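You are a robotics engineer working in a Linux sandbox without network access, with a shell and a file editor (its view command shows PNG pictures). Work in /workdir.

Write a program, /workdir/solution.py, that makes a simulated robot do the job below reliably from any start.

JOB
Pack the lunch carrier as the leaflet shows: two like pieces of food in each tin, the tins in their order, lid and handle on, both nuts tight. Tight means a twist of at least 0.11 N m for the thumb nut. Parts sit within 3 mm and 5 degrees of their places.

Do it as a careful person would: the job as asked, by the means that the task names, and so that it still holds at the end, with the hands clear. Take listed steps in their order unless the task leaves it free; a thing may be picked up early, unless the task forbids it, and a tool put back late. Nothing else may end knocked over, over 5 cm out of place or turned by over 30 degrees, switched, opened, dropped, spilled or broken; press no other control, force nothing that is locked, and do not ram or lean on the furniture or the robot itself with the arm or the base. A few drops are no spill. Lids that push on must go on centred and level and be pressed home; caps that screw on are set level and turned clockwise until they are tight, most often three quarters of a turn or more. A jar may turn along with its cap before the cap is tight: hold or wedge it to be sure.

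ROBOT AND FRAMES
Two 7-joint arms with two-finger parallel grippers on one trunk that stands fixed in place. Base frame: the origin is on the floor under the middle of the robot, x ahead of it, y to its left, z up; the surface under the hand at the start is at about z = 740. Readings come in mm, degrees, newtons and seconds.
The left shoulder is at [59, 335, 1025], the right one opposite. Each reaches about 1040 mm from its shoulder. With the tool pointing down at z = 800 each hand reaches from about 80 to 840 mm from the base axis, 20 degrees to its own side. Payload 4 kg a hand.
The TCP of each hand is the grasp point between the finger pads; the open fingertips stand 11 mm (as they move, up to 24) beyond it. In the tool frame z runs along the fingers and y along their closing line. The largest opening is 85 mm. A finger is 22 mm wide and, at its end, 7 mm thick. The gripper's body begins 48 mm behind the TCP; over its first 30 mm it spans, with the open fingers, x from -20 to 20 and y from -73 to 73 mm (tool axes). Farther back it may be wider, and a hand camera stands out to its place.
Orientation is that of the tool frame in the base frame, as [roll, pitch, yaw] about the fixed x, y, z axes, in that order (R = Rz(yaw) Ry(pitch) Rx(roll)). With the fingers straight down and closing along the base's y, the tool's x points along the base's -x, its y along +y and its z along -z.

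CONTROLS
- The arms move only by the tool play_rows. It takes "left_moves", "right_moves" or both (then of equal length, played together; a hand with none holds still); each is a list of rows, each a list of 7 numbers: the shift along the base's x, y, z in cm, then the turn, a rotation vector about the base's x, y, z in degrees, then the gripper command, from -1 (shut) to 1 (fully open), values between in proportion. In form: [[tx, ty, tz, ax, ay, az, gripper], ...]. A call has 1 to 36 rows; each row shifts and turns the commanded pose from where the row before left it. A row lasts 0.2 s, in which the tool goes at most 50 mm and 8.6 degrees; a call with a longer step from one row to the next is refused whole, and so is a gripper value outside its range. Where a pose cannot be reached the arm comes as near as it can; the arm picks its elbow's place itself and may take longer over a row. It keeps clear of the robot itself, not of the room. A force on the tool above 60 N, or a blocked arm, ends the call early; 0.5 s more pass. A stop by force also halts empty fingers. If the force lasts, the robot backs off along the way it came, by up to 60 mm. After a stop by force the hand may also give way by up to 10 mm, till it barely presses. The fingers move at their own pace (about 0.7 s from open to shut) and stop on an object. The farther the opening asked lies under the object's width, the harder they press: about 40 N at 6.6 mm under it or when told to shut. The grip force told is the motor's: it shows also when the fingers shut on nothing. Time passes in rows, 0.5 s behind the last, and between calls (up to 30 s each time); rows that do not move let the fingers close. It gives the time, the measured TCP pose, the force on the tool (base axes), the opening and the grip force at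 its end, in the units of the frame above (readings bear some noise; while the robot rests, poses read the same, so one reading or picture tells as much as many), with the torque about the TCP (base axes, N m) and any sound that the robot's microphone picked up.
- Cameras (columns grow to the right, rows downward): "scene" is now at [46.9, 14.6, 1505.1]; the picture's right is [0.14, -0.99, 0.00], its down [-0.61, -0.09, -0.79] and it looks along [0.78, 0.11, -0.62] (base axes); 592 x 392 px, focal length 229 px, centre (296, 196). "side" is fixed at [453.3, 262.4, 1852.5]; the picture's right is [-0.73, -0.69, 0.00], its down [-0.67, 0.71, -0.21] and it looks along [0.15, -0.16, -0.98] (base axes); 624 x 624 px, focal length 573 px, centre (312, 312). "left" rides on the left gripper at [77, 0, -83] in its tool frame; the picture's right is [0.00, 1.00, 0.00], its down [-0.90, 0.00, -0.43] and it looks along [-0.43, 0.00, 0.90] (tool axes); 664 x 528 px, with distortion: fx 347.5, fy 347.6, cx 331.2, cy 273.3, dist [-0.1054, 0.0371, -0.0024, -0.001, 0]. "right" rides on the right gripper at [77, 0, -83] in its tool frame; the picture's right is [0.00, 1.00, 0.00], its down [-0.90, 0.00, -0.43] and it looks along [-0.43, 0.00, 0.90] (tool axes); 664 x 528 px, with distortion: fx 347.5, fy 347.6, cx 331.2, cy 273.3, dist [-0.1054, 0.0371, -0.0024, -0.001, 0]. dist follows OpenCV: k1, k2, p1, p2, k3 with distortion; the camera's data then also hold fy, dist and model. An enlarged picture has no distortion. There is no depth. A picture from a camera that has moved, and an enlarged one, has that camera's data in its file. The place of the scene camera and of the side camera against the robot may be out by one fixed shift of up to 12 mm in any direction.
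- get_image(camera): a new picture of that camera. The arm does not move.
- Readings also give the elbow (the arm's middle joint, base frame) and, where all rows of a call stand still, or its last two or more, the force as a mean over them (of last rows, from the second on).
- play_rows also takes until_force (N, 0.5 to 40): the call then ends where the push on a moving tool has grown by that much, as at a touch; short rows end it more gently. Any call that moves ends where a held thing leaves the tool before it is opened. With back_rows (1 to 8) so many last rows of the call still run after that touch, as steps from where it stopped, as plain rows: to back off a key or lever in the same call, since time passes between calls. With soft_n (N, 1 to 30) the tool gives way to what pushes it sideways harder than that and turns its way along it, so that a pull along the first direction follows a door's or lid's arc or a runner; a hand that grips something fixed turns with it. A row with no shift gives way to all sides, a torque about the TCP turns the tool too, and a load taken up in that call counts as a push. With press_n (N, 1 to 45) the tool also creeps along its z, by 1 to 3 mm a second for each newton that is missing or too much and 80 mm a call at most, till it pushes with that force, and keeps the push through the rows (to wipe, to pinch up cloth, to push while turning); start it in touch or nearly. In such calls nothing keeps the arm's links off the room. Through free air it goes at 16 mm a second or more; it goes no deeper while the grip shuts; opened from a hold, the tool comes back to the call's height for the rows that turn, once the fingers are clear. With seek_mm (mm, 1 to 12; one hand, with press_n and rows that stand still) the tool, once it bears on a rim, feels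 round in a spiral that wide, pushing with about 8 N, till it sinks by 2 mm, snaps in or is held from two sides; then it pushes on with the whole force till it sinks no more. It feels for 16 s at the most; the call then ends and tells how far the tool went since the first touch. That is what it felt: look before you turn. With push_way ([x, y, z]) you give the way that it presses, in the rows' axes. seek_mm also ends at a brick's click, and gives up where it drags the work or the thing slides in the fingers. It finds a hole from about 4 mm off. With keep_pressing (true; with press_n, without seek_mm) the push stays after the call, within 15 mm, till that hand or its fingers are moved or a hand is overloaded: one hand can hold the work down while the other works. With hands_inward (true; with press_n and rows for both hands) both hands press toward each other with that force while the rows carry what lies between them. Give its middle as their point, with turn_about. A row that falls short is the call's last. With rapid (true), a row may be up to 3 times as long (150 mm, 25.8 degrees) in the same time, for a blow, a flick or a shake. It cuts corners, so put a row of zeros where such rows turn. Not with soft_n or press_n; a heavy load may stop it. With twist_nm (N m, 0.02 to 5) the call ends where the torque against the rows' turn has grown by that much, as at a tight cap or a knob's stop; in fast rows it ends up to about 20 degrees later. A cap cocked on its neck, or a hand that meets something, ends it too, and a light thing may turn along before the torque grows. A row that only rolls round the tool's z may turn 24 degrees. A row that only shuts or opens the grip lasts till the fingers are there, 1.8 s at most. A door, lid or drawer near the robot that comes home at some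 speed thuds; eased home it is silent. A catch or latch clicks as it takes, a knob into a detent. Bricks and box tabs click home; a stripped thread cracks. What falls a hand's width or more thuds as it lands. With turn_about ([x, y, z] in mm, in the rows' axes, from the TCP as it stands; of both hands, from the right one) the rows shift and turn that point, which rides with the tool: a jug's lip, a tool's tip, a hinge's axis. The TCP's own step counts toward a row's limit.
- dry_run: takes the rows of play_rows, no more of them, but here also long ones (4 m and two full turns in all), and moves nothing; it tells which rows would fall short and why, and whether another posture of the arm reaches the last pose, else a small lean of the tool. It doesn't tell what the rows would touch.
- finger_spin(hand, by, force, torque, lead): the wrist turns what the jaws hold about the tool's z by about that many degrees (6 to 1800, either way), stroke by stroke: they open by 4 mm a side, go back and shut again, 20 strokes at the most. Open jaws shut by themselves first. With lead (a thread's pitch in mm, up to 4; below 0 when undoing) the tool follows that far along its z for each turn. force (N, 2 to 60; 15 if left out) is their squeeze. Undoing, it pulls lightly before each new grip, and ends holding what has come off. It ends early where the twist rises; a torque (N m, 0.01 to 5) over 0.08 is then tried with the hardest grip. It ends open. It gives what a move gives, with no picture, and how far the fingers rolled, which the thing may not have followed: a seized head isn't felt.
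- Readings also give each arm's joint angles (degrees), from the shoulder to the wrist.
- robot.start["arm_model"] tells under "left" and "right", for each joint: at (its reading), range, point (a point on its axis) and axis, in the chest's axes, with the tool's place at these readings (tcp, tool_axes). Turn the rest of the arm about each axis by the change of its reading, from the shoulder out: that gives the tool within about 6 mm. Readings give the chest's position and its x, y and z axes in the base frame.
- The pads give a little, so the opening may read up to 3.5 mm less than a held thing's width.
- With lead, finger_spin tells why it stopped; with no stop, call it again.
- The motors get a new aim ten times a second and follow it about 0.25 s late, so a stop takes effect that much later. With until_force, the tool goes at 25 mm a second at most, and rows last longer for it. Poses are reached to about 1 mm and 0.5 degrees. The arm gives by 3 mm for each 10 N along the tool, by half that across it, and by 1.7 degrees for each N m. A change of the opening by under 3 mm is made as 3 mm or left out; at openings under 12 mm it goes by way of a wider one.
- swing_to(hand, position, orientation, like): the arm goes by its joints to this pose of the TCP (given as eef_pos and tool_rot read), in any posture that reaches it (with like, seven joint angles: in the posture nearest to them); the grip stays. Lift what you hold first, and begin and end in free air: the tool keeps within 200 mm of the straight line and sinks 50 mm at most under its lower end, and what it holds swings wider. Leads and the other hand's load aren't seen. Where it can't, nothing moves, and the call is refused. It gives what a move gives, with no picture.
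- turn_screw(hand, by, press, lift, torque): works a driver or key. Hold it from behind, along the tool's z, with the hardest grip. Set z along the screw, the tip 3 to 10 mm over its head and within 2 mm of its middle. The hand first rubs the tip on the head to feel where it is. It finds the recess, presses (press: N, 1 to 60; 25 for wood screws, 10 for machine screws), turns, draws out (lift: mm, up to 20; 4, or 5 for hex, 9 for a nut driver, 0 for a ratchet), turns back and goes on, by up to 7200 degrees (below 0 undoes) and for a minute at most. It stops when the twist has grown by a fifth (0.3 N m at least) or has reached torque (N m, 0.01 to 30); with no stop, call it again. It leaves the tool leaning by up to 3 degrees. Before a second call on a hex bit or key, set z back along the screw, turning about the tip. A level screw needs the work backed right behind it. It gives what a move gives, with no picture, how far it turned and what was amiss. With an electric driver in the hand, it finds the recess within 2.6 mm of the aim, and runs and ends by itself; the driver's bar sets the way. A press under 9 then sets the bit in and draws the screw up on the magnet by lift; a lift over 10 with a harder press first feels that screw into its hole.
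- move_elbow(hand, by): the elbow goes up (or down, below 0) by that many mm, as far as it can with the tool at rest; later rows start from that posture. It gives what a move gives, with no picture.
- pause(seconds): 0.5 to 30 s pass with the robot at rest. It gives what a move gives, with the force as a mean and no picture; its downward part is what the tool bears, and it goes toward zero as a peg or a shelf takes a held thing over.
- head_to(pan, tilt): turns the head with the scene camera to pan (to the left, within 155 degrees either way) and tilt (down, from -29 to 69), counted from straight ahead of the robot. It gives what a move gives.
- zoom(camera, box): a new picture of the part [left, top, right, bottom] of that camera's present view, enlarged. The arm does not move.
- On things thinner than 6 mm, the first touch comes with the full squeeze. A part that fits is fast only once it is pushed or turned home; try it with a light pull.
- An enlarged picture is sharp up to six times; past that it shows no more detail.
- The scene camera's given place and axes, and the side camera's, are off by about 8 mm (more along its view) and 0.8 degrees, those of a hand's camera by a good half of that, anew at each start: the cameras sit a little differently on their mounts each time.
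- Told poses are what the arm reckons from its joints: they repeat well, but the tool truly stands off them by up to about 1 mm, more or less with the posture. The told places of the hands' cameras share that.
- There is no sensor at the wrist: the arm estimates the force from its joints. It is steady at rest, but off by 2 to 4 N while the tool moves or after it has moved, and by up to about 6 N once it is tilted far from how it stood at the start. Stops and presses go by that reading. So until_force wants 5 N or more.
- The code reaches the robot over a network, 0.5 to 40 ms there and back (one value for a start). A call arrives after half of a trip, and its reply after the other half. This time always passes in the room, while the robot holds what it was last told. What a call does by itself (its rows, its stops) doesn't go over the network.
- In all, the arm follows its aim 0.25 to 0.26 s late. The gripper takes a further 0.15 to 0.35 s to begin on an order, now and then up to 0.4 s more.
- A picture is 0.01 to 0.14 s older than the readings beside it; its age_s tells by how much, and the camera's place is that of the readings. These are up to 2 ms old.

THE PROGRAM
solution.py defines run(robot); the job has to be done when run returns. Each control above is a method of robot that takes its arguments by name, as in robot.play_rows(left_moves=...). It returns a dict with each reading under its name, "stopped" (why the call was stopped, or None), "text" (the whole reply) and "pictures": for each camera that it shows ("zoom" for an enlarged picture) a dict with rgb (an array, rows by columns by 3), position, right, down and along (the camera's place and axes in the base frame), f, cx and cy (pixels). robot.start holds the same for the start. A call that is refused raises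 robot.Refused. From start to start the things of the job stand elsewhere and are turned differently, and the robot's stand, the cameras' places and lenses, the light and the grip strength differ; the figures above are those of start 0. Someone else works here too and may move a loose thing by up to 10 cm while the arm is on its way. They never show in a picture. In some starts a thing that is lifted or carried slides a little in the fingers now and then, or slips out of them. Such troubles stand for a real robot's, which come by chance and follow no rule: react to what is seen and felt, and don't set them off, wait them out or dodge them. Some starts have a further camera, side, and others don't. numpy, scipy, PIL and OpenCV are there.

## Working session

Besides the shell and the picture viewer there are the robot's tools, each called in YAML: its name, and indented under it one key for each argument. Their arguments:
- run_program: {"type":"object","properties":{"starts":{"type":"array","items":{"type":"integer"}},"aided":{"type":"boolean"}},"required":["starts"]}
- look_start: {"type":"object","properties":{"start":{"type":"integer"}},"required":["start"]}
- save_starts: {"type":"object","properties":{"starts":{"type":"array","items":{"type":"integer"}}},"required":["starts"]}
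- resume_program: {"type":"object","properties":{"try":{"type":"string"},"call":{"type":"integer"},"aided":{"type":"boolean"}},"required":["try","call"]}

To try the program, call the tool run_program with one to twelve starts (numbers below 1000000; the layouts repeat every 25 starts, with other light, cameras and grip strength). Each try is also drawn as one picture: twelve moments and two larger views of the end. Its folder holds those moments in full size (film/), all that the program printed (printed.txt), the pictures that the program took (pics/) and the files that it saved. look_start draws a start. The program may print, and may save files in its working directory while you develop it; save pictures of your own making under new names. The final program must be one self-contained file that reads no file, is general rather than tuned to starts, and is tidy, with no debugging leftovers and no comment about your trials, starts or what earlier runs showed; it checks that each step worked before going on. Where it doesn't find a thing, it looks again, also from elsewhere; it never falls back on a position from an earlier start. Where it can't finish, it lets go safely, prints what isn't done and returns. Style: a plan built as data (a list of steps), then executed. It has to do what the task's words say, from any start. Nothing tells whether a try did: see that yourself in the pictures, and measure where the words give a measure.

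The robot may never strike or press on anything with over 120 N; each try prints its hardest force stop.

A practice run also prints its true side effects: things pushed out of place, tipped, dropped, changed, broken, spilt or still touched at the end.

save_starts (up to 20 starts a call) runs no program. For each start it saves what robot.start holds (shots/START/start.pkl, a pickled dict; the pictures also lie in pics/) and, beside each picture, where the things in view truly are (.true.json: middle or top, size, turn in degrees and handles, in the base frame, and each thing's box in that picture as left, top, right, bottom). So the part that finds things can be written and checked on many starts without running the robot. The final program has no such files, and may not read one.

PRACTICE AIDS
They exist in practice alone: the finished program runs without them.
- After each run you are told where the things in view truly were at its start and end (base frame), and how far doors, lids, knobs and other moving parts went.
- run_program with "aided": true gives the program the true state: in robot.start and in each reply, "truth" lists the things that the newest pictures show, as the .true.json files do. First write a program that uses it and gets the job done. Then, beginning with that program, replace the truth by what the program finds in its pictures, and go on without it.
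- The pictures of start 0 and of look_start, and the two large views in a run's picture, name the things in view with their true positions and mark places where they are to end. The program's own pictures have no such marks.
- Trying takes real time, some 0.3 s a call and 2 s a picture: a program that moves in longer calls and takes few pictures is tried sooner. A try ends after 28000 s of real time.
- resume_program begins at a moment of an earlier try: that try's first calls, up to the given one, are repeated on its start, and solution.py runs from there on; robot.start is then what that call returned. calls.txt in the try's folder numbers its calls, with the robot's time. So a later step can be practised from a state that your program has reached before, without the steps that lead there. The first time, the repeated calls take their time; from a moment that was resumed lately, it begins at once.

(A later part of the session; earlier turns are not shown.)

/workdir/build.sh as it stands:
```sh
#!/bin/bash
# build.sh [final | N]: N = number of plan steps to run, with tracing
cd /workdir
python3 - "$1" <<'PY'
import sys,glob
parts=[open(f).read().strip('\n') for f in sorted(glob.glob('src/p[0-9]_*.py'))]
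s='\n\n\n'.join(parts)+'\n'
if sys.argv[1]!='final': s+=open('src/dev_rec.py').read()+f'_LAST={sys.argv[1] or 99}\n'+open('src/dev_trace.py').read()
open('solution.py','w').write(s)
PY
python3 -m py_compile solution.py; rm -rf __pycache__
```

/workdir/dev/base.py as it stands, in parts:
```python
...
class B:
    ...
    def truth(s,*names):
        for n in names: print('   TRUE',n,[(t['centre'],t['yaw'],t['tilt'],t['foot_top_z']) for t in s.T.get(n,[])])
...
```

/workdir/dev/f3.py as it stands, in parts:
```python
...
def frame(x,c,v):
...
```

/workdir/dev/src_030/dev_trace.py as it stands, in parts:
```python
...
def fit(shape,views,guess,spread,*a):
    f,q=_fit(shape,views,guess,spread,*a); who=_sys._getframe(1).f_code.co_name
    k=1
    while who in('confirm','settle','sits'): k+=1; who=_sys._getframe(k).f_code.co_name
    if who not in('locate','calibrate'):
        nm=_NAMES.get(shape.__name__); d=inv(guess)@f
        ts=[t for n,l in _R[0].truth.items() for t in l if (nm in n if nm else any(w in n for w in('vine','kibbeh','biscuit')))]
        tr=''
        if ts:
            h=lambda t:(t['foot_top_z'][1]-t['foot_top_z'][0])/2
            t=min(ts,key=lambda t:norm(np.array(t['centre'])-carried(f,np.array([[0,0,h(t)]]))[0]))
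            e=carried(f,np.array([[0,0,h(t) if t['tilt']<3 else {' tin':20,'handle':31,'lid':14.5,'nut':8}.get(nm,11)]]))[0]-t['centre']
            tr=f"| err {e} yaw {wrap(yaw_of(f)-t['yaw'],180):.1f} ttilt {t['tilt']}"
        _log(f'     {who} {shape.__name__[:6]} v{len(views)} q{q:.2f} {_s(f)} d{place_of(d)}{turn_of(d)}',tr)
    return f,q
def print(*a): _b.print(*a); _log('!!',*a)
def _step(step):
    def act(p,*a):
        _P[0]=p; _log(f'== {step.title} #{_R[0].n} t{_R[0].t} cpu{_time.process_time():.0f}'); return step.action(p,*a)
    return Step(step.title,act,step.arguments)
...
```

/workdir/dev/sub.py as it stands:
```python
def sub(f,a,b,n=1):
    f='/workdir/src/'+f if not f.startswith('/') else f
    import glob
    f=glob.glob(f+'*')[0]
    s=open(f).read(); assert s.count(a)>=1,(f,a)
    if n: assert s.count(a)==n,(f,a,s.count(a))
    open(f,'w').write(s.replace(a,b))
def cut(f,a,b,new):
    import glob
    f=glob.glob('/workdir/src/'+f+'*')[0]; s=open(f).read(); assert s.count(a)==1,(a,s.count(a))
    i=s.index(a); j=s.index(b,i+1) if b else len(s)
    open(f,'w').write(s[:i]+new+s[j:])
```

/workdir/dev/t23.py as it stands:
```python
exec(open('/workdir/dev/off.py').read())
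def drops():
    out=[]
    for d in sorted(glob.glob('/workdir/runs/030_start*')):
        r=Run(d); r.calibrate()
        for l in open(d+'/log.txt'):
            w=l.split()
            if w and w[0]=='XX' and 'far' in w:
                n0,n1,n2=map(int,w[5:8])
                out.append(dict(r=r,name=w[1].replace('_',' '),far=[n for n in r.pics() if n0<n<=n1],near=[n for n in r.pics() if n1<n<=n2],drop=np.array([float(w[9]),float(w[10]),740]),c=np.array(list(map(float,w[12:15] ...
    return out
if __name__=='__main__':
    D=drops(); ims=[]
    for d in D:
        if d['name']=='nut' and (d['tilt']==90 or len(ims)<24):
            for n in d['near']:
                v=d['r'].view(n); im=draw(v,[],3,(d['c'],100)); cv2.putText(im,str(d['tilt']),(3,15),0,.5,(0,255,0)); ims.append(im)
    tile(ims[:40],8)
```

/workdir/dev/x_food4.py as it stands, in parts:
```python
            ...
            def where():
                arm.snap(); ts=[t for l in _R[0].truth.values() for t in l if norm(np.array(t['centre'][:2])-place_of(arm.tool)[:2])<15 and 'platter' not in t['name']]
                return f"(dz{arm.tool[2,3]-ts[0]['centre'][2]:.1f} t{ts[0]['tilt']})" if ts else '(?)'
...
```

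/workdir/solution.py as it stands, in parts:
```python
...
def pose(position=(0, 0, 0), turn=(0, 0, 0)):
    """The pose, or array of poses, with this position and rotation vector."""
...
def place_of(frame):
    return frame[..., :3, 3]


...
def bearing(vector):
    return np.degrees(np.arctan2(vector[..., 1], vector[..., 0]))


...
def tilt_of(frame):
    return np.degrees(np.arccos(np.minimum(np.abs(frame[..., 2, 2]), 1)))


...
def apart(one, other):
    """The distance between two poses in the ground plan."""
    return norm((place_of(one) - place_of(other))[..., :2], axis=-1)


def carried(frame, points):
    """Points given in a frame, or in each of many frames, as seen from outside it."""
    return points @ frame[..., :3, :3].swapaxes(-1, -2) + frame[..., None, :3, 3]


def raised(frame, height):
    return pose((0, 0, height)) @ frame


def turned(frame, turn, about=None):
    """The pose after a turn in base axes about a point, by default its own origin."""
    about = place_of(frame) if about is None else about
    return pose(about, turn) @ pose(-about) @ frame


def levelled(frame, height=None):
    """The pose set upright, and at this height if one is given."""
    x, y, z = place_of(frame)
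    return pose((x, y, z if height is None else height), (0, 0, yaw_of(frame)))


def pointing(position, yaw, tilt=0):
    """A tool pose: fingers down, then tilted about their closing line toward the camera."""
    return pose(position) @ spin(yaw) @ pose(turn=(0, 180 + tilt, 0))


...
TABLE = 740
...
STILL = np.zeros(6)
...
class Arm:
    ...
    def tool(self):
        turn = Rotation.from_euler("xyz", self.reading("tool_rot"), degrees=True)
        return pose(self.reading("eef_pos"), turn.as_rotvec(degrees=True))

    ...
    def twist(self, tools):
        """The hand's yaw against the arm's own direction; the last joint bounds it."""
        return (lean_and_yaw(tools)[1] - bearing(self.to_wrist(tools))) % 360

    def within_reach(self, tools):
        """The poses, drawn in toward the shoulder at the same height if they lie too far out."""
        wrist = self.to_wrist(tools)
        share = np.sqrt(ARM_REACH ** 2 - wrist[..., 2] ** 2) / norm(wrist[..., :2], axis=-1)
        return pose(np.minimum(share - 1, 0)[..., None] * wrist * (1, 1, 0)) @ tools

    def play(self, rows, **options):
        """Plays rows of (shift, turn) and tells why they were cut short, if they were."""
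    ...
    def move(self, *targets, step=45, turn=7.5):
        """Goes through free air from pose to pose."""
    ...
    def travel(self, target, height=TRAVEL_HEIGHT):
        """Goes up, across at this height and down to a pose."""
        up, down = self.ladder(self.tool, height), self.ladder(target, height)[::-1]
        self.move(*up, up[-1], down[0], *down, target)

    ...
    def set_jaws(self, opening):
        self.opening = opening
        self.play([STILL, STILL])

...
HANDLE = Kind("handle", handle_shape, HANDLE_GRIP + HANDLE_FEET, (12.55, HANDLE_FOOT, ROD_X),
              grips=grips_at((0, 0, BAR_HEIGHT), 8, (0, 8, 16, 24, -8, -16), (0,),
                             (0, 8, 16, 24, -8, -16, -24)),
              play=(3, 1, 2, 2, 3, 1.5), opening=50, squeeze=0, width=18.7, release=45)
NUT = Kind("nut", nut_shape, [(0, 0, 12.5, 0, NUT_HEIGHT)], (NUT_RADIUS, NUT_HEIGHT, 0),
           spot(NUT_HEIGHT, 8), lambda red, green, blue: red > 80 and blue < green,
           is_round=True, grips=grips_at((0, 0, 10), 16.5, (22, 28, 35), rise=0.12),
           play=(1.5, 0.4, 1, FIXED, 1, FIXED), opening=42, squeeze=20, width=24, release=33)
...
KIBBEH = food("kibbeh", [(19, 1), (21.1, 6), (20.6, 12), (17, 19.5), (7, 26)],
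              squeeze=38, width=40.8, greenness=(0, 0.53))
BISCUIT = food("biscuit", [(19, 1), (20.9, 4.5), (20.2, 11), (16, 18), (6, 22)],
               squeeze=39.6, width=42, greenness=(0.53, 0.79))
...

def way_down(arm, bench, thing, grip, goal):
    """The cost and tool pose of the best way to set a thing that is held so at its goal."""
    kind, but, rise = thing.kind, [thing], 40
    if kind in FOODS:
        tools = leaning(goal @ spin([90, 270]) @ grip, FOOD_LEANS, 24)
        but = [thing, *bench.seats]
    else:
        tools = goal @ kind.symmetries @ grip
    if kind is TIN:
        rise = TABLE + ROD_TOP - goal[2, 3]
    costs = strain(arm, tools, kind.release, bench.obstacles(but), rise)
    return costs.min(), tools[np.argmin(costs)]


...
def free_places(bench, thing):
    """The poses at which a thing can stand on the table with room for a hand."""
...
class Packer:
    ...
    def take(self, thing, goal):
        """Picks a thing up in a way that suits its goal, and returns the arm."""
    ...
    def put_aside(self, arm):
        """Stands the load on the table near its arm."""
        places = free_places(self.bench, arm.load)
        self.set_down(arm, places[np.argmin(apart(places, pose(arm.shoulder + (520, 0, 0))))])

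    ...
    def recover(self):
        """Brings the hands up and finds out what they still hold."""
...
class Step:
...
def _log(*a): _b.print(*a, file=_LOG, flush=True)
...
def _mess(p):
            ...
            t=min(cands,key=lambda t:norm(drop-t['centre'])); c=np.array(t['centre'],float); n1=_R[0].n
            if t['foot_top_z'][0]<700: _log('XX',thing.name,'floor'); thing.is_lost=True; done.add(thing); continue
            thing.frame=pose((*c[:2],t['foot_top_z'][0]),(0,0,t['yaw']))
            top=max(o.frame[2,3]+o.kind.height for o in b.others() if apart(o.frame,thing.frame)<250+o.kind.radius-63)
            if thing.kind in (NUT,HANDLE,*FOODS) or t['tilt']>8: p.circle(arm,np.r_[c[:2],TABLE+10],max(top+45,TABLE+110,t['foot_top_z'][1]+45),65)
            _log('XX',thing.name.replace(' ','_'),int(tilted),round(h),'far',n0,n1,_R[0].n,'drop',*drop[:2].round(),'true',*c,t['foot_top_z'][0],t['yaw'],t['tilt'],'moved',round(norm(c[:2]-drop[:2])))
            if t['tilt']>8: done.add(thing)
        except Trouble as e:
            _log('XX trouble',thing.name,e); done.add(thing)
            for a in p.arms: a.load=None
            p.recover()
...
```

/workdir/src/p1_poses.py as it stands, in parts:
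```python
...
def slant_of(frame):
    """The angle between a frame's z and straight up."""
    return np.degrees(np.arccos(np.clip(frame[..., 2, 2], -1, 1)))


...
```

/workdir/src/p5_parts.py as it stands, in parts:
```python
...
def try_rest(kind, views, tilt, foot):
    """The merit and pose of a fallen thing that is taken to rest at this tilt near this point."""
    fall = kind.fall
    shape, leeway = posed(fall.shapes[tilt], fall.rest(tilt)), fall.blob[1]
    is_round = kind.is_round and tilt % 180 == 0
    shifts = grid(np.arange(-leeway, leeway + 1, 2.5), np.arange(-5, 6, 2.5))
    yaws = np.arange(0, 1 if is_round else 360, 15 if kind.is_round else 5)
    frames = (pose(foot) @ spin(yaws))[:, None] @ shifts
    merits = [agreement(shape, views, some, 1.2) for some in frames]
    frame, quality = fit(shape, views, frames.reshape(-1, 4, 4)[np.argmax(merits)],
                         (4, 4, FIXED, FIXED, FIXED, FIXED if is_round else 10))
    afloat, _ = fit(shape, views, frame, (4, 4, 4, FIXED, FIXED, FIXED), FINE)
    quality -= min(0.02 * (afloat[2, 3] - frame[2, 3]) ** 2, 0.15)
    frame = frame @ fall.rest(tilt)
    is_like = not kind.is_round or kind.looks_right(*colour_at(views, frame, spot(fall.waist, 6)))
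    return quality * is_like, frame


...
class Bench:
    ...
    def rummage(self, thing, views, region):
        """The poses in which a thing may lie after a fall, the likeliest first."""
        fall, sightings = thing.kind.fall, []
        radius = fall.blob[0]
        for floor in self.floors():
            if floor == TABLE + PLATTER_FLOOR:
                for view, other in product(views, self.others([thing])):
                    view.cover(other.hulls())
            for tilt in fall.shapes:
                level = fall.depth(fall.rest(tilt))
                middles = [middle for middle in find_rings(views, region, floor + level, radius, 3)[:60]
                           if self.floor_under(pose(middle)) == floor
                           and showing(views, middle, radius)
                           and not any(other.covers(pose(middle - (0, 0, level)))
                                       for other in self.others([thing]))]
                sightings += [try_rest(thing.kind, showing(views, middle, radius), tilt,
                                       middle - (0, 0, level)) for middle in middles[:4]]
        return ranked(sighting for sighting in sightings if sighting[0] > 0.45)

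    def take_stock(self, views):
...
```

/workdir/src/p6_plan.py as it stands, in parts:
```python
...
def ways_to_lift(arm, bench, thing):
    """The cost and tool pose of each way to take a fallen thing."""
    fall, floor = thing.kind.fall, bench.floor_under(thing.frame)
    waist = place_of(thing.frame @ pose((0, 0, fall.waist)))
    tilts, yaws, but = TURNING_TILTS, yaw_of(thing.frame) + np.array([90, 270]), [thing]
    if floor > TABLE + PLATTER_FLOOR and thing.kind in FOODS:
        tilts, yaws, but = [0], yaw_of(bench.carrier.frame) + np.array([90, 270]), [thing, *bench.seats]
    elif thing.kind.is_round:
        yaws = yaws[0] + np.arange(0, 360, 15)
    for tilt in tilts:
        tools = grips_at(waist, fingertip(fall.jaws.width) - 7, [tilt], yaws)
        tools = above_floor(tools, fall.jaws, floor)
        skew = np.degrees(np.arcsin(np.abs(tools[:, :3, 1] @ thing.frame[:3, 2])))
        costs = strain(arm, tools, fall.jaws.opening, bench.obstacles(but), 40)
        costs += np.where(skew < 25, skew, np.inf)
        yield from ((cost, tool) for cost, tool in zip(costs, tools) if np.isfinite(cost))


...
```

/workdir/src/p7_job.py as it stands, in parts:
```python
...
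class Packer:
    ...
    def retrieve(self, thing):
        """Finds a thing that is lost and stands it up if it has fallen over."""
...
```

```bash
cd /workdir/dev; export OMP_NUM_THREADS=1; timeout 570 python3 t31.py all kibbeh biscuit 'vine leaf' 2>&1 | cut -c1-220
```

```text
0 kibbeh 0 far 0 0.92 bad [] 4s | near True 0 [ 0.  1. -0.] [(0, 0.95), (180, 0.49)] 3s
0 kibbeh 0 far 0 0.88 bad [] 4s | near True 0 [-1.  2. -0.] [(0, 0.86), (30, 0.5)] 2s
0 vine leaf 0 far 0 0.92 bad [] 3s | near True 0 [-1.  1. -0.] [(0, 0.89), (30, 0.6)] 2s
0 vine leaf 0 far 0 0.64 bad [] 3s | near True 0 [-1.  1. -1.] [(0, 0.66), (30, 0.47)] 1s
0 biscuit 0 far 0 0.92 bad [] 4s | near True 0 [-1.  1. -0.] [(0, 0.87), (30, 0.46)] 4s
0 biscuit 75 far 75 0.87 bad [(0.71, 871, 143, 751, 180)] 4s | near True 75 [-1.  1.  0.] [(75, 0.91), (105, 0.81)] 2s | no hand can turn the biscuit up 1s
12 kibbeh 29 far 30 0.97 bad [] 4s | near True 30 [ 0. -2.  0.] [(30, 0.94), (180, 0.81)] 3s | r 0 tw-23 -> 30 tw17 [ 784. -114.  766.] left 7 2s
12 kibbeh 180 far 180 0.78 bad [] 4s | near True 180 [0. 0. 0.] [(180, 0.75), (105, 0.62)] 3s | r -35 tw-125 -> 62 tw21 [ 779. -117.  769.] left 83 2s
12 vine leaf 0 far 0 0.95 bad [] 2s | near True 0 [ 1.  0. -0.] [(0, 0.9), (30, 0.62)] 2s
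12 vine leaf 0 far 0 0.83 bad [] 2s | near True 0 [ 1.  1. -0.] [(0, 0.8), (30, 0.62)] 1s
12 biscuit 0 far 0 0.93 bad [(0.54, 590, -99, 766, 74)] 4s | near True 0 [1. 0. 0.] [(0, 0.86), (30, 0.49)] 4s
12 biscuit 180 far 180 0.95 bad [] 4s | near True 180 [1. 2. 0.] [(180, 0.9), (30, 0.78)] 2s | l 55 tw61 -> -35 tw-91 [531. 273. 774.] left 90 1s
19 kibbeh 168 far 180 0.90 bad [] 4s | near True 180 [-1. -0. -1.] [(180, 0.94), (30, 0.79)] 4s | r -35 tw86 -> 62 tw-24 [ 627. -200.  769.] left 83 2s
19 kibbeh 168 far 180 0.67 bad [] 4s | near True 180 [-0. -1. -1.] [(180, 0.74), (105, 0.6)] 2s | l 62 tw24 -> -35 tw-56 [520. 196. 774.] left 83 2s
19 vine leaf 0 far 0 0.95 bad [] 3s | near True 0 [-0.  1. -1.] [(0, 0.93), (30, 0.72)] 2s
19 vine leaf 0 far 0 0.71 bad [] 3s | near True 0 [ 0.  0. -0.] [(0, 0.68)] 1s
19 biscuit 0 far 0 0.93 bad [(0.64, 592, -83, 766, 74)] 4s | near True 0 [-0.  0.  0.] [(0, 0.86), (180, 0.47)] 3s
19 biscuit 74 far 75 0.92 bad [(0.57, 912, -35, 760, 30)] 4s | near True 75 [ 0. -0. -1.] [(75, 0.83), (105, 0.63)] 3s | l 62 tw41 -> 0 tw-15 [520. 205. 769.] left 13 2s
23 kibbeh 0 far 0 0.97 bad [] 5s | near True 0 [ 0.  0. -0.] [(0, 0.97), (30, 0.56)] 3s
23 kibbeh 168 far 75 0.65 bad [] 4s | near True 180 [ 2. -1. -1.] [(180, 0.7), (75, 0.61)] 3s | l -35 tw-129 -> 62 tw39 [522. 175. 769.] left 83 3s
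23 vine leaf 0 far 0 0.96 bad [] 3s | near True 0 [-0.  0. -0.] [(0, 0.95), (30, 0.76)] 2s
23 vine leaf 0 far 0 0.78 bad [] 2s | near True 0 [ 0. -0. -0.] [(0, 0.71)] 1s
23 biscuit 0 far 0 0.94 bad [(0.52, 539, -217, 766, 74)] 4s | near True 0 [ 0. -1.  0.] [(0, 0.87), (30, 0.51)] 3s
23 biscuit 180 far 180 0.94 bad [(0.75, 636, -22, 762, 74)] 4s | near True 180 [ 0. -0.  0.] [(180, 0.95), (30, 0.78)] 3s | l -35 tw-87 -> 62 tw39 [522. 175. 769.] left 83 3s
3 kibbeh 0 far 0 0.98 bad [] 5s | near True 0 [-0.  0. -0.] [(0, 0.97), (30, 0.68)] 4s
3 kibbeh 0 far 0 0.88 bad [(0.71, 814, -136, 762, 74)] 5s | near True 0 [-0.  0.  0.] [(0, 0.79), (30, 0.57)] 2s
3 vine leaf 0 far 0 0.94 bad [] 3s | near True 0 [ 0. -0. -0.] [(0, 0.84), (30, 0.58)] 2s
3 vine leaf 180 far 0 0.73 bad [] 3s | near True 30 [-0. -1.  6.] [(30, 0.69), (0, 0.68)] 2s | l 0 tw-86 -> 30 tw20 [558. 205. 766.] left 0 2s
3 biscuit 0 far 0 0.92 bad [(0.61, 600, -65, 766, 74)] 5s | near True 0 [ 0. -1.  0.] [(0, 0.86), (180, 0.48)] 4s
3 biscuit 180 far 180 0.95 bad [(0.68, 615, 226, 762, 74)] 4s | near True 180 [ 1. -0.  0.] [(180, 0.95), (30, 0.79)] 2s | l -35 tw55 -> 62 tw-36 [629. 226. 769.] left 83 1s
7 kibbeh 0 far 0 0.96 bad [] 4s | near True 0 [1. 0. 0.] [(0, 0.93)] 3s
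7 kibbeh 168 far 30 0.67 bad [] 4s | near True 75 [5. 1. 8.] [(75, 0.59), (105, 0.56)] 3s | r 0 tw-14 -> 62 tw76 [ 708. -241.  761.] left 13 2s
7 vine leaf 0 far 0 0.94 bad [] 3s | near True 0 [ 0. -0. -0.] [(0, 0.89), (30, 0.71)] 2s
7 vine leaf 0 far 0 0.74 bad [] 3s | near True 0 [ 1. -1. -0.] [(0, 0.59), (30, 0.47)] 2s
7 biscuit 0 far 0 0.92 bad [(0.45, 505, -169, 766, 74)] 4s | near True 0 [ 1. -0.  0.] [(0, 0.82), (180, 0.48)] 4s
7 biscuit 77 far 75 0.92 bad [(0.68, 832, -168, 751, 180)] 5s | near True 75 [-0. -0.  0.] [(75, 0.82), (105, 0.6)] 2s | r 55 tw-2 -> -12 tw-35 [523.  40. 767.] left 8 2s
```

```bash
cd /workdir; python3 - <<'E'
exec(open('/workdir/dev/sub.py').read())
sub('p5',"    quality -= min(0.02 * (afloat[2, 3] - frame[2, 3]) ** 2, 0.15)\n","    quality -= min(0.02 * (afloat[2, 3] - frame[2, 3]) ** 2, 0.15) + 0.04 * (tilt % 180 > 0)\n")
sub('p5',"        return ranked(sighting for sighting in sightings if sighting[0] > 0.45)\n","        return ranked((merit - 0.0004 * apart(frame, thing.frame), frame)\n                      for merit, frame in sightings if merit > 0.42)\n")
sub('p6',"skew = np.degrees(np.arcsin(np.abs(tools[:, :3, 1] @ thing.frame[:3, 2])))","skew = 90 * np.abs(tools[:, :3, 1] @ thing.frame[:3, 2])")
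sub('p6',"np.where(skew < 25, skew, np.inf)","np.where(skew < 36, skew, np.inf)")
s=open('src/dev_trace.py').read()
s=s.replace("if who not in('locate','calibrate'):","if who not in('locate','calibrate','try_rest'):")
s=s.replace("def print(*a)","""_ranked=ranked; _ct=choose_turn
def _near(name,p):
    key={'nut':'thumb nut'}.get(name,name); ts=[t for n,l in _R[0].truth.items() for t in l if key in n]
    t=min(ts,key=lambda t:norm(p-t['centre']),default=None)
    return t and (t['centre'],t['tilt'])
def ranked(s):
    s=list(s); fr=_sys._getframe(1)
    if fr.f_code.co_name=='rummage':
        th=fr.f_locals['thing']; s.sort(key=lambda x:-x[0]); c=lambda f:carried(f,np.array([[0,0,th.kind.height/2]]))[0]
        _log('XX  rummage',th.name,f'#{_R[0].n}',[(round(float(q),2),*c(f).round().astype(int).tolist(),round(slant_of(f))) for q,f in s[:3]],'true',_near(th.name,c(s[0][1] if s else th.frame)))
    return _ranked(s)
def choose_turn(arms,b,th,d):
    arm,pick,put=_ct(arms,b,th,d); sg=lambda T:round(tilt_of(T)*np.sign(T[2,0]))
    _log(f'XX  turn #{_R[0].n} {arm.side[0]} {sg(pick)} tw{arm.twist(pick)-180:.0f} -> {sg(put)} tw{arm.twist(put)-180:.0f} {place_of(put).round()} left {slant_of(put@inv(pick)@th.frame):.0f}')
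    return arm,pick,put
def print(*a)""")
open('src/dev_trace.py','w').write(s)
E
cat > dev/x_fall.py <<'E'

def _fall(p):
    b=p.bench; rng=np.random.default_rng(int(abs(place_of(b.carrier.frame)[0]*100)))
    first=lambda k:[t for t in b.parts if t.kind is k]
    jobs=[(first(NUT)[0],0),(first(HANDLE)[0],1),(first(KIBBEH)[0],1),(first(BISCUIT)[0],1),(first(NUT)[1],0)]
    for thing,tilted in jobs:
        try:
            _log('XX',thing.name,f'#{_R[0].n} t{_R[0].t}')
            places=free_places(b,thing); goal=places[np.argmin(apart(places,pose((680,place_of(thing.frame)[1],0)))+rng.uniform(0,80,len(places)))] if tilted else thing.frame
            globals()['way_down']=lambda arm,bench,thing,grip,goal:(0,goal@grip)
            try: arm=p.take(thing,goal)
            finally: globals()['way_down']=_wd
            if tilted and thing.kind is HANDLE:
                arm.travel(raised(arm.tool,60),900); arm.move(arm.within_reach(turned(arm.tool,45*rng.choice([-1,1])*thing.frame[:3,0]))); arm.set_jaws(60)
            elif tilted:
                pt=place_of(goal)+(0,0,rng.uniform(55,110))
                arm.travel(pointing(pt,bearing(pt-arm.shoulder)+180+rng.uniform(-40,40),rng.uniform(45,62)),950)
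                arm.set_jaws(thing.kind.jaws.opening)
            else:
                arm.move(arm.within_reach(raised(arm.tool,rng.uniform(5,70))))
                arm.opening=thing.kind.jaws.opening
                arm.play([[0,0,12,0,0,0]]*4+[STILL])
            thing.frame=levelled(arm.tool@inv(arm.grip),TABLE); thing.is_lost=True; arm.load=None
        except Trouble as e:
            _log('XX trouble in setup',thing.name,e)
            if not any(a.load for a in p.arms) and not thing.is_lost: p.recover(); continue
        for attempt in range(3):
            try:
                p.recover()
                for a in p.arms:
                    if a.load: p.put_aside(a); thing.is_lost=True
                p.retrieve(thing); _log('XX  DONE',_near(thing.name,place_of(thing.frame)),place_of(thing.frame)); break
            except Trouble as e: _log('XX  trouble',f'#{_R[0].n}',e)
        else: _log('XX  FAILED'); thing.is_lost=True
    p.recover()
_wd=way_down
PLAN=[PLAN[0],_step(Step('fall',_fall))]
E
./build.sh; cat dev/x_fall.py >> solution.py; python3 -m pyflakes solution.py 2>/dev/null | head; cd dev; python3 t6.py 2>&1 | tail -4 | cut -c1-200
```

```text
38 [] 3 3 3 1 4 4 2 3 3 3 3 2 2 3 platter [-0.59  0.01] 255.0 161.0 [np.float64(0.25), np.float64(0.68), np.float64(1.28)] 13.4
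40 [] 1 0 0 1 2 1 1 1 1 1 1 1 1 1 platter [1.61 0.08] 251.0 159.0 [np.float64(0.2), np.float64(0.67), np.float64(1.26)] 12.6
42 [] 1 1 1 1 0 1 1 1 1 1 0 1 1 1 platter [-0.73 -0.86] 250.0 160.0 [np.float64(0.29), np.float64(0.71), np.float64(1.3)] 14.5
44 [] 1 1 1 1 1 1 0 0 1 1 1 1 1 1 platter [-0.44  0.09] 159.0 250.0 [np.float64(0.3), np.float64(0.7), np.float64(1.13)] 13.9
```

run_program:
  starts: [1,2,4,5,6,8,9,10]
  aided: true

```text
start 1: the program ran to its end; ended at 529 s after 274 calls; force stops 0; side effects: none; picture: runs/031_start1/film.png
truly, at the start (base frame, mm): carrier frame middle [721.0, 180.0, 813.0], turned -61.0 degrees; green tin middle [574.0, 401.0, 760.0], turned -85.0 degrees; stuffed vine leaf middle [555.0, -178.0, 755.0], turned -12.0 degrees; stuffed vine leaf middle [629.0, -30.0, 755.0], turned 28.0 degrees; red tin middle [690.0, 658.0, 760.0], turned -162.0 degrees; kibbeh dome middle [560.0, -28.0, 757.0], turned -92.0 degrees; kibbeh dome middle [627.0, -105.0, 757.0], turned 68.0 degrees; yellow tin middle [747.0, 434.0, 760.0], turned -108.0 degrees; semolina biscuit middle [557.0, -103.0, 755.0], turned -52.0 degrees; semolina biscuit middle [625.0, -180.0, 755.0], turned 108.0 degrees; carrier lid middle [849.0, -28.0, 754.0], turned -88.0 degrees; carrier handle middle [848.0, -189.0, 771.0], turned -164.0 degrees; thumb nut middle [576.0, 101.0, 748.0], turned -66.0 degrees; thumb nut middle [556.0, 171.0, 748.0], turned 121.0 degrees; blue platter middle [592.0, -104.0, 746.0], turned -92.0 degrees
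truly, at the end (base frame, mm): carrier frame middle [721.0, 180.0, 813.0], turned -61.0 degrees; green tin middle [574.0, 401.0, 760.0], turned -85.0 degrees; stuffed vine leaf middle [555.0, -178.0, 755.0], turned -12.0 degrees; stuffed vine leaf middle [629.0, -30.0, 755.0], turned 28.0 degrees; red tin middle [690.0, 658.0, 760.0], turned -162.0 degrees; kibbeh dome middle [560.0, -28.0, 757.0], turned -92.0 degrees; kibbeh dome middle [768.0, -123.0, 753.0], turned 80.0 degrees; yellow tin middle [747.0, 434.0, 760.0], turned -108.0 degrees; semolina biscuit middle [552.0, 250.0, 751.0], turned -96.0 degrees; semolina biscuit middle [625.0, -180.0, 755.0], turned 108.0 degrees; carrier lid middle [850.0, -26.0, 754.0], turned -89.0 degrees; carrier handle middle [794.0, -38.0, 761.0], turned -139.0 degrees; thumb nut middle [604.0, 57.0, 748.0], turned -42.0 degrees; thumb nut middle [557.0, 171.0, 748.0], turned 124.0 degrees; blue platter middle [592.0, -104.0, 746.0], turned -92.0 degrees
The lunch carrier is packed.

start 2: the program ran to its end; ended at 1001 s after 499 calls; force stops 0; side effects: none; picture: runs/031_start2/film.png
truly, at the start (base frame, mm): carrier frame middle [661.0, 85.0, 813.0], turned -94.0 degrees; green tin middle [562.0, 278.0, 760.0], turned -92.0 degrees; stuffed vine leaf middle [509.0, -240.0, 755.0], turned -22.0 degrees; stuffed vine leaf middle [609.0, -108.0, 755.0], turned 18.0 degrees; red tin middle [741.0, 512.0, 760.0], turned -111.0 degrees; kibbeh dome middle [541.0, -94.0, 757.0], turned -102.0 degrees; kibbeh dome middle [593.0, -182.0, 757.0], turned 58.0 degrees; yellow tin middle [771.0, 290.0, 760.0], turned -110.0 degrees; semolina biscuit middle [525.0, -167.0, 755.0], turned -62.0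 degrees; semolina biscuit middle [577.0, -255.0, 755.0], turned 98.0 degrees; carrier lid middle [760.0, -94.0, 754.0], turned -104.0 degrees; carrier handle middle [775.0, -271.0, 771.0], turned -10.0 degrees; thumb nut middle [553.0, 64.0, 748.0], turned -42.0 degrees; thumb nut middle [519.0, 126.0, 748.0], turned 8.0 degrees; blue platter middle [559.0, -174.0, 746.0], turned -102.0 degrees
truly, at the end (base frame, mm): carrier frame middle [661.0, 85.0, 813.0], turned -94.0 degrees; green tin middle [562.0, 278.0, 760.0], turned -92.0 degrees; stuffed vine leaf middle [509.0, -240.0, 755.0], turned -22.0 degrees; stuffed vine leaf middle [609.0, -108.0, 755.0], turned 18.0 degrees; red tin middle [741.0, 512.0, 760.0], turned -111.0 degrees; kibbeh dome middle [541.0, -94.0, 757.0], turned -102.0 degrees; kibbeh dome middle [787.0, -215.0, 758.0], turned 111.0 degrees; yellow tin middle [771.0, 290.0, 760.0], turned -110.0 degrees; semolina biscuit middle [525.0, -167.0, 755.0], turned -62.0 degrees; semolina biscuit middle [705.0, -227.0, 763.0], turned 93.0 degrees; carrier lid middle [760.0, -94.0, 754.0], turned -104.0 degrees; carrier handle middle [660.0, -231.0, 760.0], turned -74.0 degrees; thumb nut middle [537.0, 40.0, 748.0], turned -68.0 degrees; thumb nut middle [654.0, 373.0, 748.0], turned 52.0 degrees; blue platter middle [559.0, -174.0, 746.0], turned -102.0 degrees
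The lunch carrier is packed.

start 4: the program ran to its end; ended at 975 s after 482 calls; force stops 0; side effects: none; picture: runs/031_start4/film.png
truly, at the start (base frame, mm): carrier frame middle [697.0, 290.0, 813.0], turned 109.0 degrees; green tin middle [530.0, 391.0, 760.0], turned 92.0 degrees; stuffed vine leaf middle [510.0, -95.0, 755.0], turned -14.0 degrees; stuffed vine leaf middle [589.0, 50.0, 755.0], turned 26.0 degrees; red tin middle [639.0, 697.0, 760.0], turned -154.0 degrees; kibbeh dome middle [519.0, 55.0, 757.0], turned -94.0 degrees; kibbeh dome middle [584.0, -25.0, 757.0], turned 66.0 degrees; yellow tin middle [712.0, 499.0, 760.0], turned -174.0 degrees; semolina biscuit middle [514.0, -20.0, 755.0], turned -54.0 degrees; semolina biscuit middle [580.0, -99.0, 755.0], turned 106.0 degrees; carrier lid middle [786.0, 40.0, 754.0], turned -98.0 degrees; carrier handle middle [727.0, -173.0, 771.0], turned -135.0 degrees; thumb nut middle [557.0, 179.0, 748.0], turned -47.0 degrees; thumb nut middle [836.0, 186.0, 748.0], turned 142.0 degrees; blue platter middle [549.0, -22.0, 746.0], turned -94.0 degrees
truly, at the end (base frame, mm): carrier frame middle [697.0, 290.0, 813.0], turned 109.0 degrees; green tin middle [530.0, 391.0, 760.0], turned 92.0 degrees; stuffed vine leaf middle [510.0, -95.0, 755.0], turned -14.0 degrees; stuffed vine leaf middle [589.0, 50.0, 755.0], turned 26.0 degrees; red tin middle [639.0, 697.0, 760.0], turned -154.0 degrees; kibbeh dome middle [611.0, 171.0, 753.0], turned 171.0 degrees; kibbeh dome middle [584.0, -25.0, 757.0], turned 66.0 degrees; yellow tin middle [712.0, 499.0, 760.0], turned -174.0 degrees; semolina biscuit middle [514.0, -20.0, 755.0], turned -54.0 degrees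; semolina biscuit middle [739.0, -114.0, 751.0], turned 128.0 degrees; carrier lid middle [786.0, 40.0, 754.0], turned -98.0 degrees; carrier handle middle [867.0, -274.0, 753.0], turned -111.0 degrees; thumb nut middle [534.0, 200.0, 748.0], turned -69.0 degrees; thumb nut middle [838.0, 271.0, 752.0], turned 5.0 degrees
The lunch carrier is packed.

start 5: the program ran to its end; ended at 1121 s after 530 calls; force stops 0; side effects: none; picture: runs/031_start5/film.png
truly, at the start (base frame, mm): carrier frame middle [734.0, 169.0, 813.0], turned -8.0 degrees; green tin middle [600.0, 350.0, 760.0], turned -87.0 degrees; stuffed vine leaf middle [569.0, -179.0, 755.0], turned -4.0 degrees; stuffed vine leaf middle [624.0, -23.0, 755.0], turned 36.0 degrees; red tin middle [694.0, 558.0, 760.0], turned 95.0 degrees; kibbeh dome middle [554.0, -30.0, 757.0], turned -84.0 degrees; kibbeh dome middle [632.0, -97.0, 757.0], turned 76.0 degrees; yellow tin middle [775.0, 353.0, 760.0], turned -80.0 degrees; semolina biscuit middle [562.0, -104.0, 755.0], turned -44.0 degrees; semolina biscuit middle [639.0, -172.0, 755.0], turned 116.0 degrees; carrier lid middle [783.0, -51.0, 754.0], turned 165.0 degrees; carrier handle middle [639.0, -301.0, 771.0], turned 9.0 degrees; thumb nut middle [577.0, 521.0, 748.0], turned -161.0 degrees; thumb nut middle [738.0, -161.0, 748.0], turned -42.0 degrees; blue platter middle [597.0, -101.0, 746.0], turned -84.0 degrees
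truly, at the end (base frame, mm): carrier frame middle [734.0, 169.0, 813.0], turned -8.0 degrees; green tin middle [600.0, 350.0, 760.0], turned -87.0 degrees; stuffed vine leaf middle [569.0, -179.0, 755.0], turned -4.0 degrees; stuffed vine leaf middle [624.0, -23.0, 755.0], turned 36.0 degrees; red tin middle [694.0, 558.0, 760.0], turned 95.0 degrees; kibbeh dome middle [554.0, -30.0, 757.0], turned -84.0 degrees; kibbeh dome middle [579.0, 129.0, 753.0], turned -62.0 degrees; yellow tin middle [775.0, 353.0, 760.0], turned -80.0 degrees; semolina biscuit middle [562.0, -104.0, 755.0], turned -44.0 degrees; semolina biscuit middle [639.0, -172.0, 755.0], turned 116.0 degrees; carrier lid middle [783.0, -51.0, 754.0], turned 165.0 degrees; carrier handle middle [619.0, -256.0, 760.0], turned 26.0 degrees; thumb nut middle [563.0, 205.0, 748.0], turned 112.0 degrees; thumb nut middle [738.0, -161.0, 748.0], turned -42.0 degrees; blue platter middle [597.0, -101.0, 746.0], turned -84.0 degrees
The lunch carrier is packed.

start 6: the program ran to its end; ended at 907 s after 463 calls; force stops 0; side effects: none; picture: runs/031_start6/film.png
truly, at the start (base frame, mm): carrier frame middle [717.0, 183.0, 813.0], turned 157.0 degrees; green tin middle [621.0, 417.0, 760.0], turned -77.0 degrees; stuffed vine leaf middle [575.0, -145.0, 755.0], turned -10.0 degrees; stuffed vine leaf middle [645.0, 5.0, 755.0], turned 30.0 degrees; red tin middle [686.0, 676.0, 760.0], turned -135.0 degrees; kibbeh dome middle [575.0, 5.0, 757.0], turned -90.0 degrees; kibbeh dome middle [645.0, -70.0, 757.0], turned 70.0 degrees; yellow tin middle [788.0, 417.0, 760.0], turned -83.0 degrees; semolina biscuit middle [575.0, -70.0, 755.0], turned -50.0 degrees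; semolina biscuit middle [645.0, -145.0, 755.0], turned 110.0 degrees; carrier lid middle [816.0, -12.0, 754.0], turned -100.0 degrees; carrier handle middle [860.0, -161.0, 771.0], turned -144.0 degrees; thumb nut middle [536.0, 155.0, 748.0], turned -39.0 degrees; thumb nut middle [566.0, 99.0, 748.0], turned 45.0 degrees; blue platter middle [610.0, -70.0, 746.0], turned -90.0 degrees
truly, at the end (base frame, mm): carrier frame middle [717.0, 183.0, 813.0], turned 157.0 degrees; green tin middle [621.0, 417.0, 760.0], turned -77.0 degrees; stuffed vine leaf middle [575.0, -145.0, 755.0], turned -10.0 degrees; stuffed vine leaf middle [645.0, 5.0, 755.0], turned 30.0 degrees; red tin middle [686.0, 676.0, 760.0], turned -135.0 degrees; kibbeh dome middle [575.0, 5.0, 757.0], turned -90.0 degrees; kibbeh dome middle [780.0, -202.0, 753.0], turned -77.0 degrees; yellow tin middle [788.0, 417.0, 760.0], turned -83.0 degrees; semolina biscuit middle [566.0, 206.0, 751.0], turned -119.0 degrees; semolina biscuit middle [645.0, -145.0, 755.0], turned 110.0 degrees; carrier lid middle [816.0, -12.0, 754.0], turned -100.0 degrees; carrier handle middle [719.0, -126.0, 761.0], turned -122.0 degrees; thumb nut middle [719.0, -153.0, 748.0], turned -76.0 degrees; thumb nut middle [581.0, 295.0, 748.0], turned 112.0 degrees; blue platter middle [610.0, -70.0, 746.0], turned -90.0 degrees
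The lunch carrier is packed.

start 8: the program ran to its end; ended at 1296 s after 607 calls; force stops 1, the hardest at 74 N; side effects: none; picture: runs/031_start8/film.png
truly, at the start (base frame, mm): carrier frame middle [672.0, 164.0, 813.0], turned -89.0 degrees; green tin middle [530.0, 364.0, 760.0], turned -95.0 degrees; stuffed vine leaf middle [533.0, -149.0, 755.0], turned -10.0 degrees; stuffed vine leaf middle [603.0, 1.0, 755.0], turned 30.0 degrees; red tin middle [618.0, 594.0, 760.0], turned -130.0 degrees; kibbeh dome middle [533.0, 1.0, 757.0], turned -90.0 degrees; kibbeh dome middle [603.0, -74.0, 757.0], turned 70.0 degrees; yellow tin middle [730.0, 371.0, 760.0], turned -95.0 degrees; semolina biscuit middle [533.0, -74.0, 755.0], turned -50.0 degrees; semolina biscuit middle [603.0, -149.0, 755.0], turned 110.0 degrees; carrier lid middle [760.0, -42.0, 754.0], turned -81.0 degrees; carrier handle middle [646.0, -315.0, 771.0], turned -22.0 degrees; thumb nut middle [550.0, 203.0, 748.0], turned 38.0 degrees; thumb nut middle [784.0, 157.0, 748.0], turned 97.0 degrees; blue platter middle [568.0, -74.0, 746.0], turned -90.0 degrees
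truly, at the end (base frame, mm): carrier frame middle [672.0, 164.0, 813.0], turned -89.0 degrees; green tin middle [530.0, 364.0, 760.0], turned -95.0 degrees; stuffed vine leaf middle [533.0, -149.0, 755.0], turned -10.0 degrees; stuffed vine leaf middle [603.0, 1.0, 755.0], turned 30.0 degrees; red tin middle [618.0, 594.0, 760.0], turned -130.0 degrees; kibbeh dome middle [533.0, 1.0, 757.0], turned -90.0 degrees; kibbeh dome middle [665.0, -189.0, 758.0], turned -54.0 degrees; yellow tin middle [730.0, 371.0, 760.0], turned -95.0 degrees; semolina biscuit middle [533.0, -74.0, 755.0], turned -50.0 degrees; semolina biscuit middle [726.0, -142.0, 751.0], turned 161.0 degrees; carrier lid middle [760.0, -42.0, 754.0], turned -81.0 degrees; carrier handle middle [596.0, -280.0, 771.0], turned -15.0 degrees; thumb nut middle [535.0, 205.0, 748.0], turned 23.0 degrees; thumb nut middle [529.0, 118.0, 748.0], turned -10.0 degrees; blue platter middle [568.0, -74.0, 746.0], turned -90.0 degrees
The lunch carrier is packed.

start 9: the program ran to its end; ended at 839 s after 427 calls; force stops 0; side effects: none; picture: runs/031_start9/film.png
truly, at the start (base frame, mm): carrier frame middle [683.0, 192.0, 813.0], turned -87.0 degrees; green tin middle [504.0, 419.0, 760.0], turned 89.0 degrees; stuffed vine leaf middle [519.0, -152.0, 755.0], turned -6.0 degrees; stuffed vine leaf middle [578.0, 3.0, 755.0], turned 34.0 degrees; red tin middle [688.0, 624.0, 760.0], turned 128.0 degrees; kibbeh dome middle [508.0, -2.0, 757.0], turned -86.0 degrees; kibbeh dome middle [583.0, -72.0, 757.0], turned 74.0 degrees; yellow tin middle [693.0, 411.0, 760.0], turned -89.0 degrees; semolina biscuit middle [513.0, -77.0, 755.0], turned -46.0 degrees; semolina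 biscuit middle [588.0, -147.0, 755.0], turned 114.0 degrees; carrier lid middle [773.0, -6.0, 754.0], turned -41.0 degrees; carrier handle middle [813.0, -185.0, 771.0], turned -167.0 degrees; thumb nut middle [821.0, 240.0, 748.0], turned -16.0 degrees; thumb nut middle [521.0, 197.0, 748.0], turned -43.0 degrees; blue platter middle [548.0, -75.0, 746.0], turned -86.0 degrees
truly, at the end (base frame, mm): carrier frame middle [683.0, 192.0, 813.0], turned -87.0 degrees; green tin middle [504.0, 419.0, 760.0], turned 89.0 degrees; stuffed vine leaf middle [519.0, -152.0, 755.0], turned -6.0 degrees; stuffed vine leaf middle [578.0, 3.0, 755.0], turned 34.0 degrees; red tin middle [688.0, 624.0, 760.0], turned 128.0 degrees; kibbeh dome middle [508.0, -2.0, 757.0], turned -86.0 degrees; kibbeh dome middle [715.0, -102.0, 753.0], turned 104.0 degrees; yellow tin middle [693.0, 411.0, 760.0], turned -89.0 degrees; semolina biscuit middle [565.0, 131.0, 751.0], turned -140.0 degrees; semolina biscuit middle [588.0, -147.0, 755.0], turned 114.0 degrees; carrier lid middle [773.0, -6.0, 754.0], turned -41.0 degrees; carrier handle middle [862.0, -255.0, 753.0], turned -162.0 degrees; thumb nut middle [581.0, 295.0, 748.0], turned 8.0 degrees; thumb nut middle [537.0, 205.0, 748.0], turned 159.0 degrees; blue platter middle [548.0, -75.0, 746.0], turned -86.0 degrees
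The lunch carrier is packed.

start 10: the program ran to its end; ended at 1847 s after 894 calls; force stops 0; side effects: none; picture: runs/031_start10/film.png
truly, at the start (base frame, mm): carrier frame middle [752.0, 165.0, 813.0], turned -3.0 degrees; green tin middle [547.0, 361.0, 760.0], turned -84.0 degrees; stuffed vine leaf middle [506.0, -146.0, 755.0], turned -21.0 degrees; stuffed vine leaf middle [604.0, -12.0, 755.0], turned 19.0 degrees; red tin middle [753.0, 555.0, 760.0], turned 98.0 degrees; kibbeh dome middle [535.0, 1.0, 757.0], turned -101.0 degrees; kibbeh dome middle [589.0, -86.0, 757.0], turned 59.0 degrees; yellow tin middle [797.0, 347.0, 760.0], turned -87.0 degrees; semolina biscuit middle [521.0, -72.0, 755.0], turned -61.0 degrees; semolina biscuit middle [575.0, -159.0, 755.0], turned 99.0 degrees; carrier lid middle [749.0, -66.0, 754.0], turned -95.0 degrees; carrier handle middle [750.0, -301.0, 771.0], turned 79.0 degrees; thumb nut middle [467.0, 149.0, 748.0], turned 64.0 degrees; thumb nut middle [698.0, 300.0, 748.0], turned 3.0 degrees; blue platter middle [555.0, -79.0, 746.0], turned -101.0 degrees
truly, at the end (base frame, mm): carrier frame middle [752.0, 165.0, 813.0], turned -3.0 degrees; green tin middle [547.0, 361.0, 760.0], turned -84.0 degrees; stuffed vine leaf middle [506.0, -146.0, 755.0], turned -21.0 degrees; stuffed vine leaf middle [604.0, -12.0, 755.0], turned 19.0 degrees; red tin middle [753.0, 555.0, 760.0], turned 98.0 degrees; kibbeh dome middle [535.0, 1.0, 757.0], turned -101.0 degrees; kibbeh dome middle [732.0, -232.0, 753.0], turned -172.0 degrees; yellow tin middle [797.0, 347.0, 760.0], turned -87.0 degrees; semolina biscuit middle [744.0, -320.0, 751.0], turned -50.0 degrees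; semolina biscuit middle [575.0, -159.0, 755.0], turned 99.0 degrees; carrier lid middle [749.0, -66.0, 754.0], turned -95.0 degrees; carrier handle middle [818.0, -321.0, 753.0], turned 105.0 degrees; thumb nut middle [641.0, -275.0, 748.0], turned -173.0 degrees; thumb nut middle [542.0, 195.0, 748.0], turned 140.0 degrees; blue platter middle [555.0, -79.0, 746.0], turned -101.0 degrees
The lunch carrier is packed.
```

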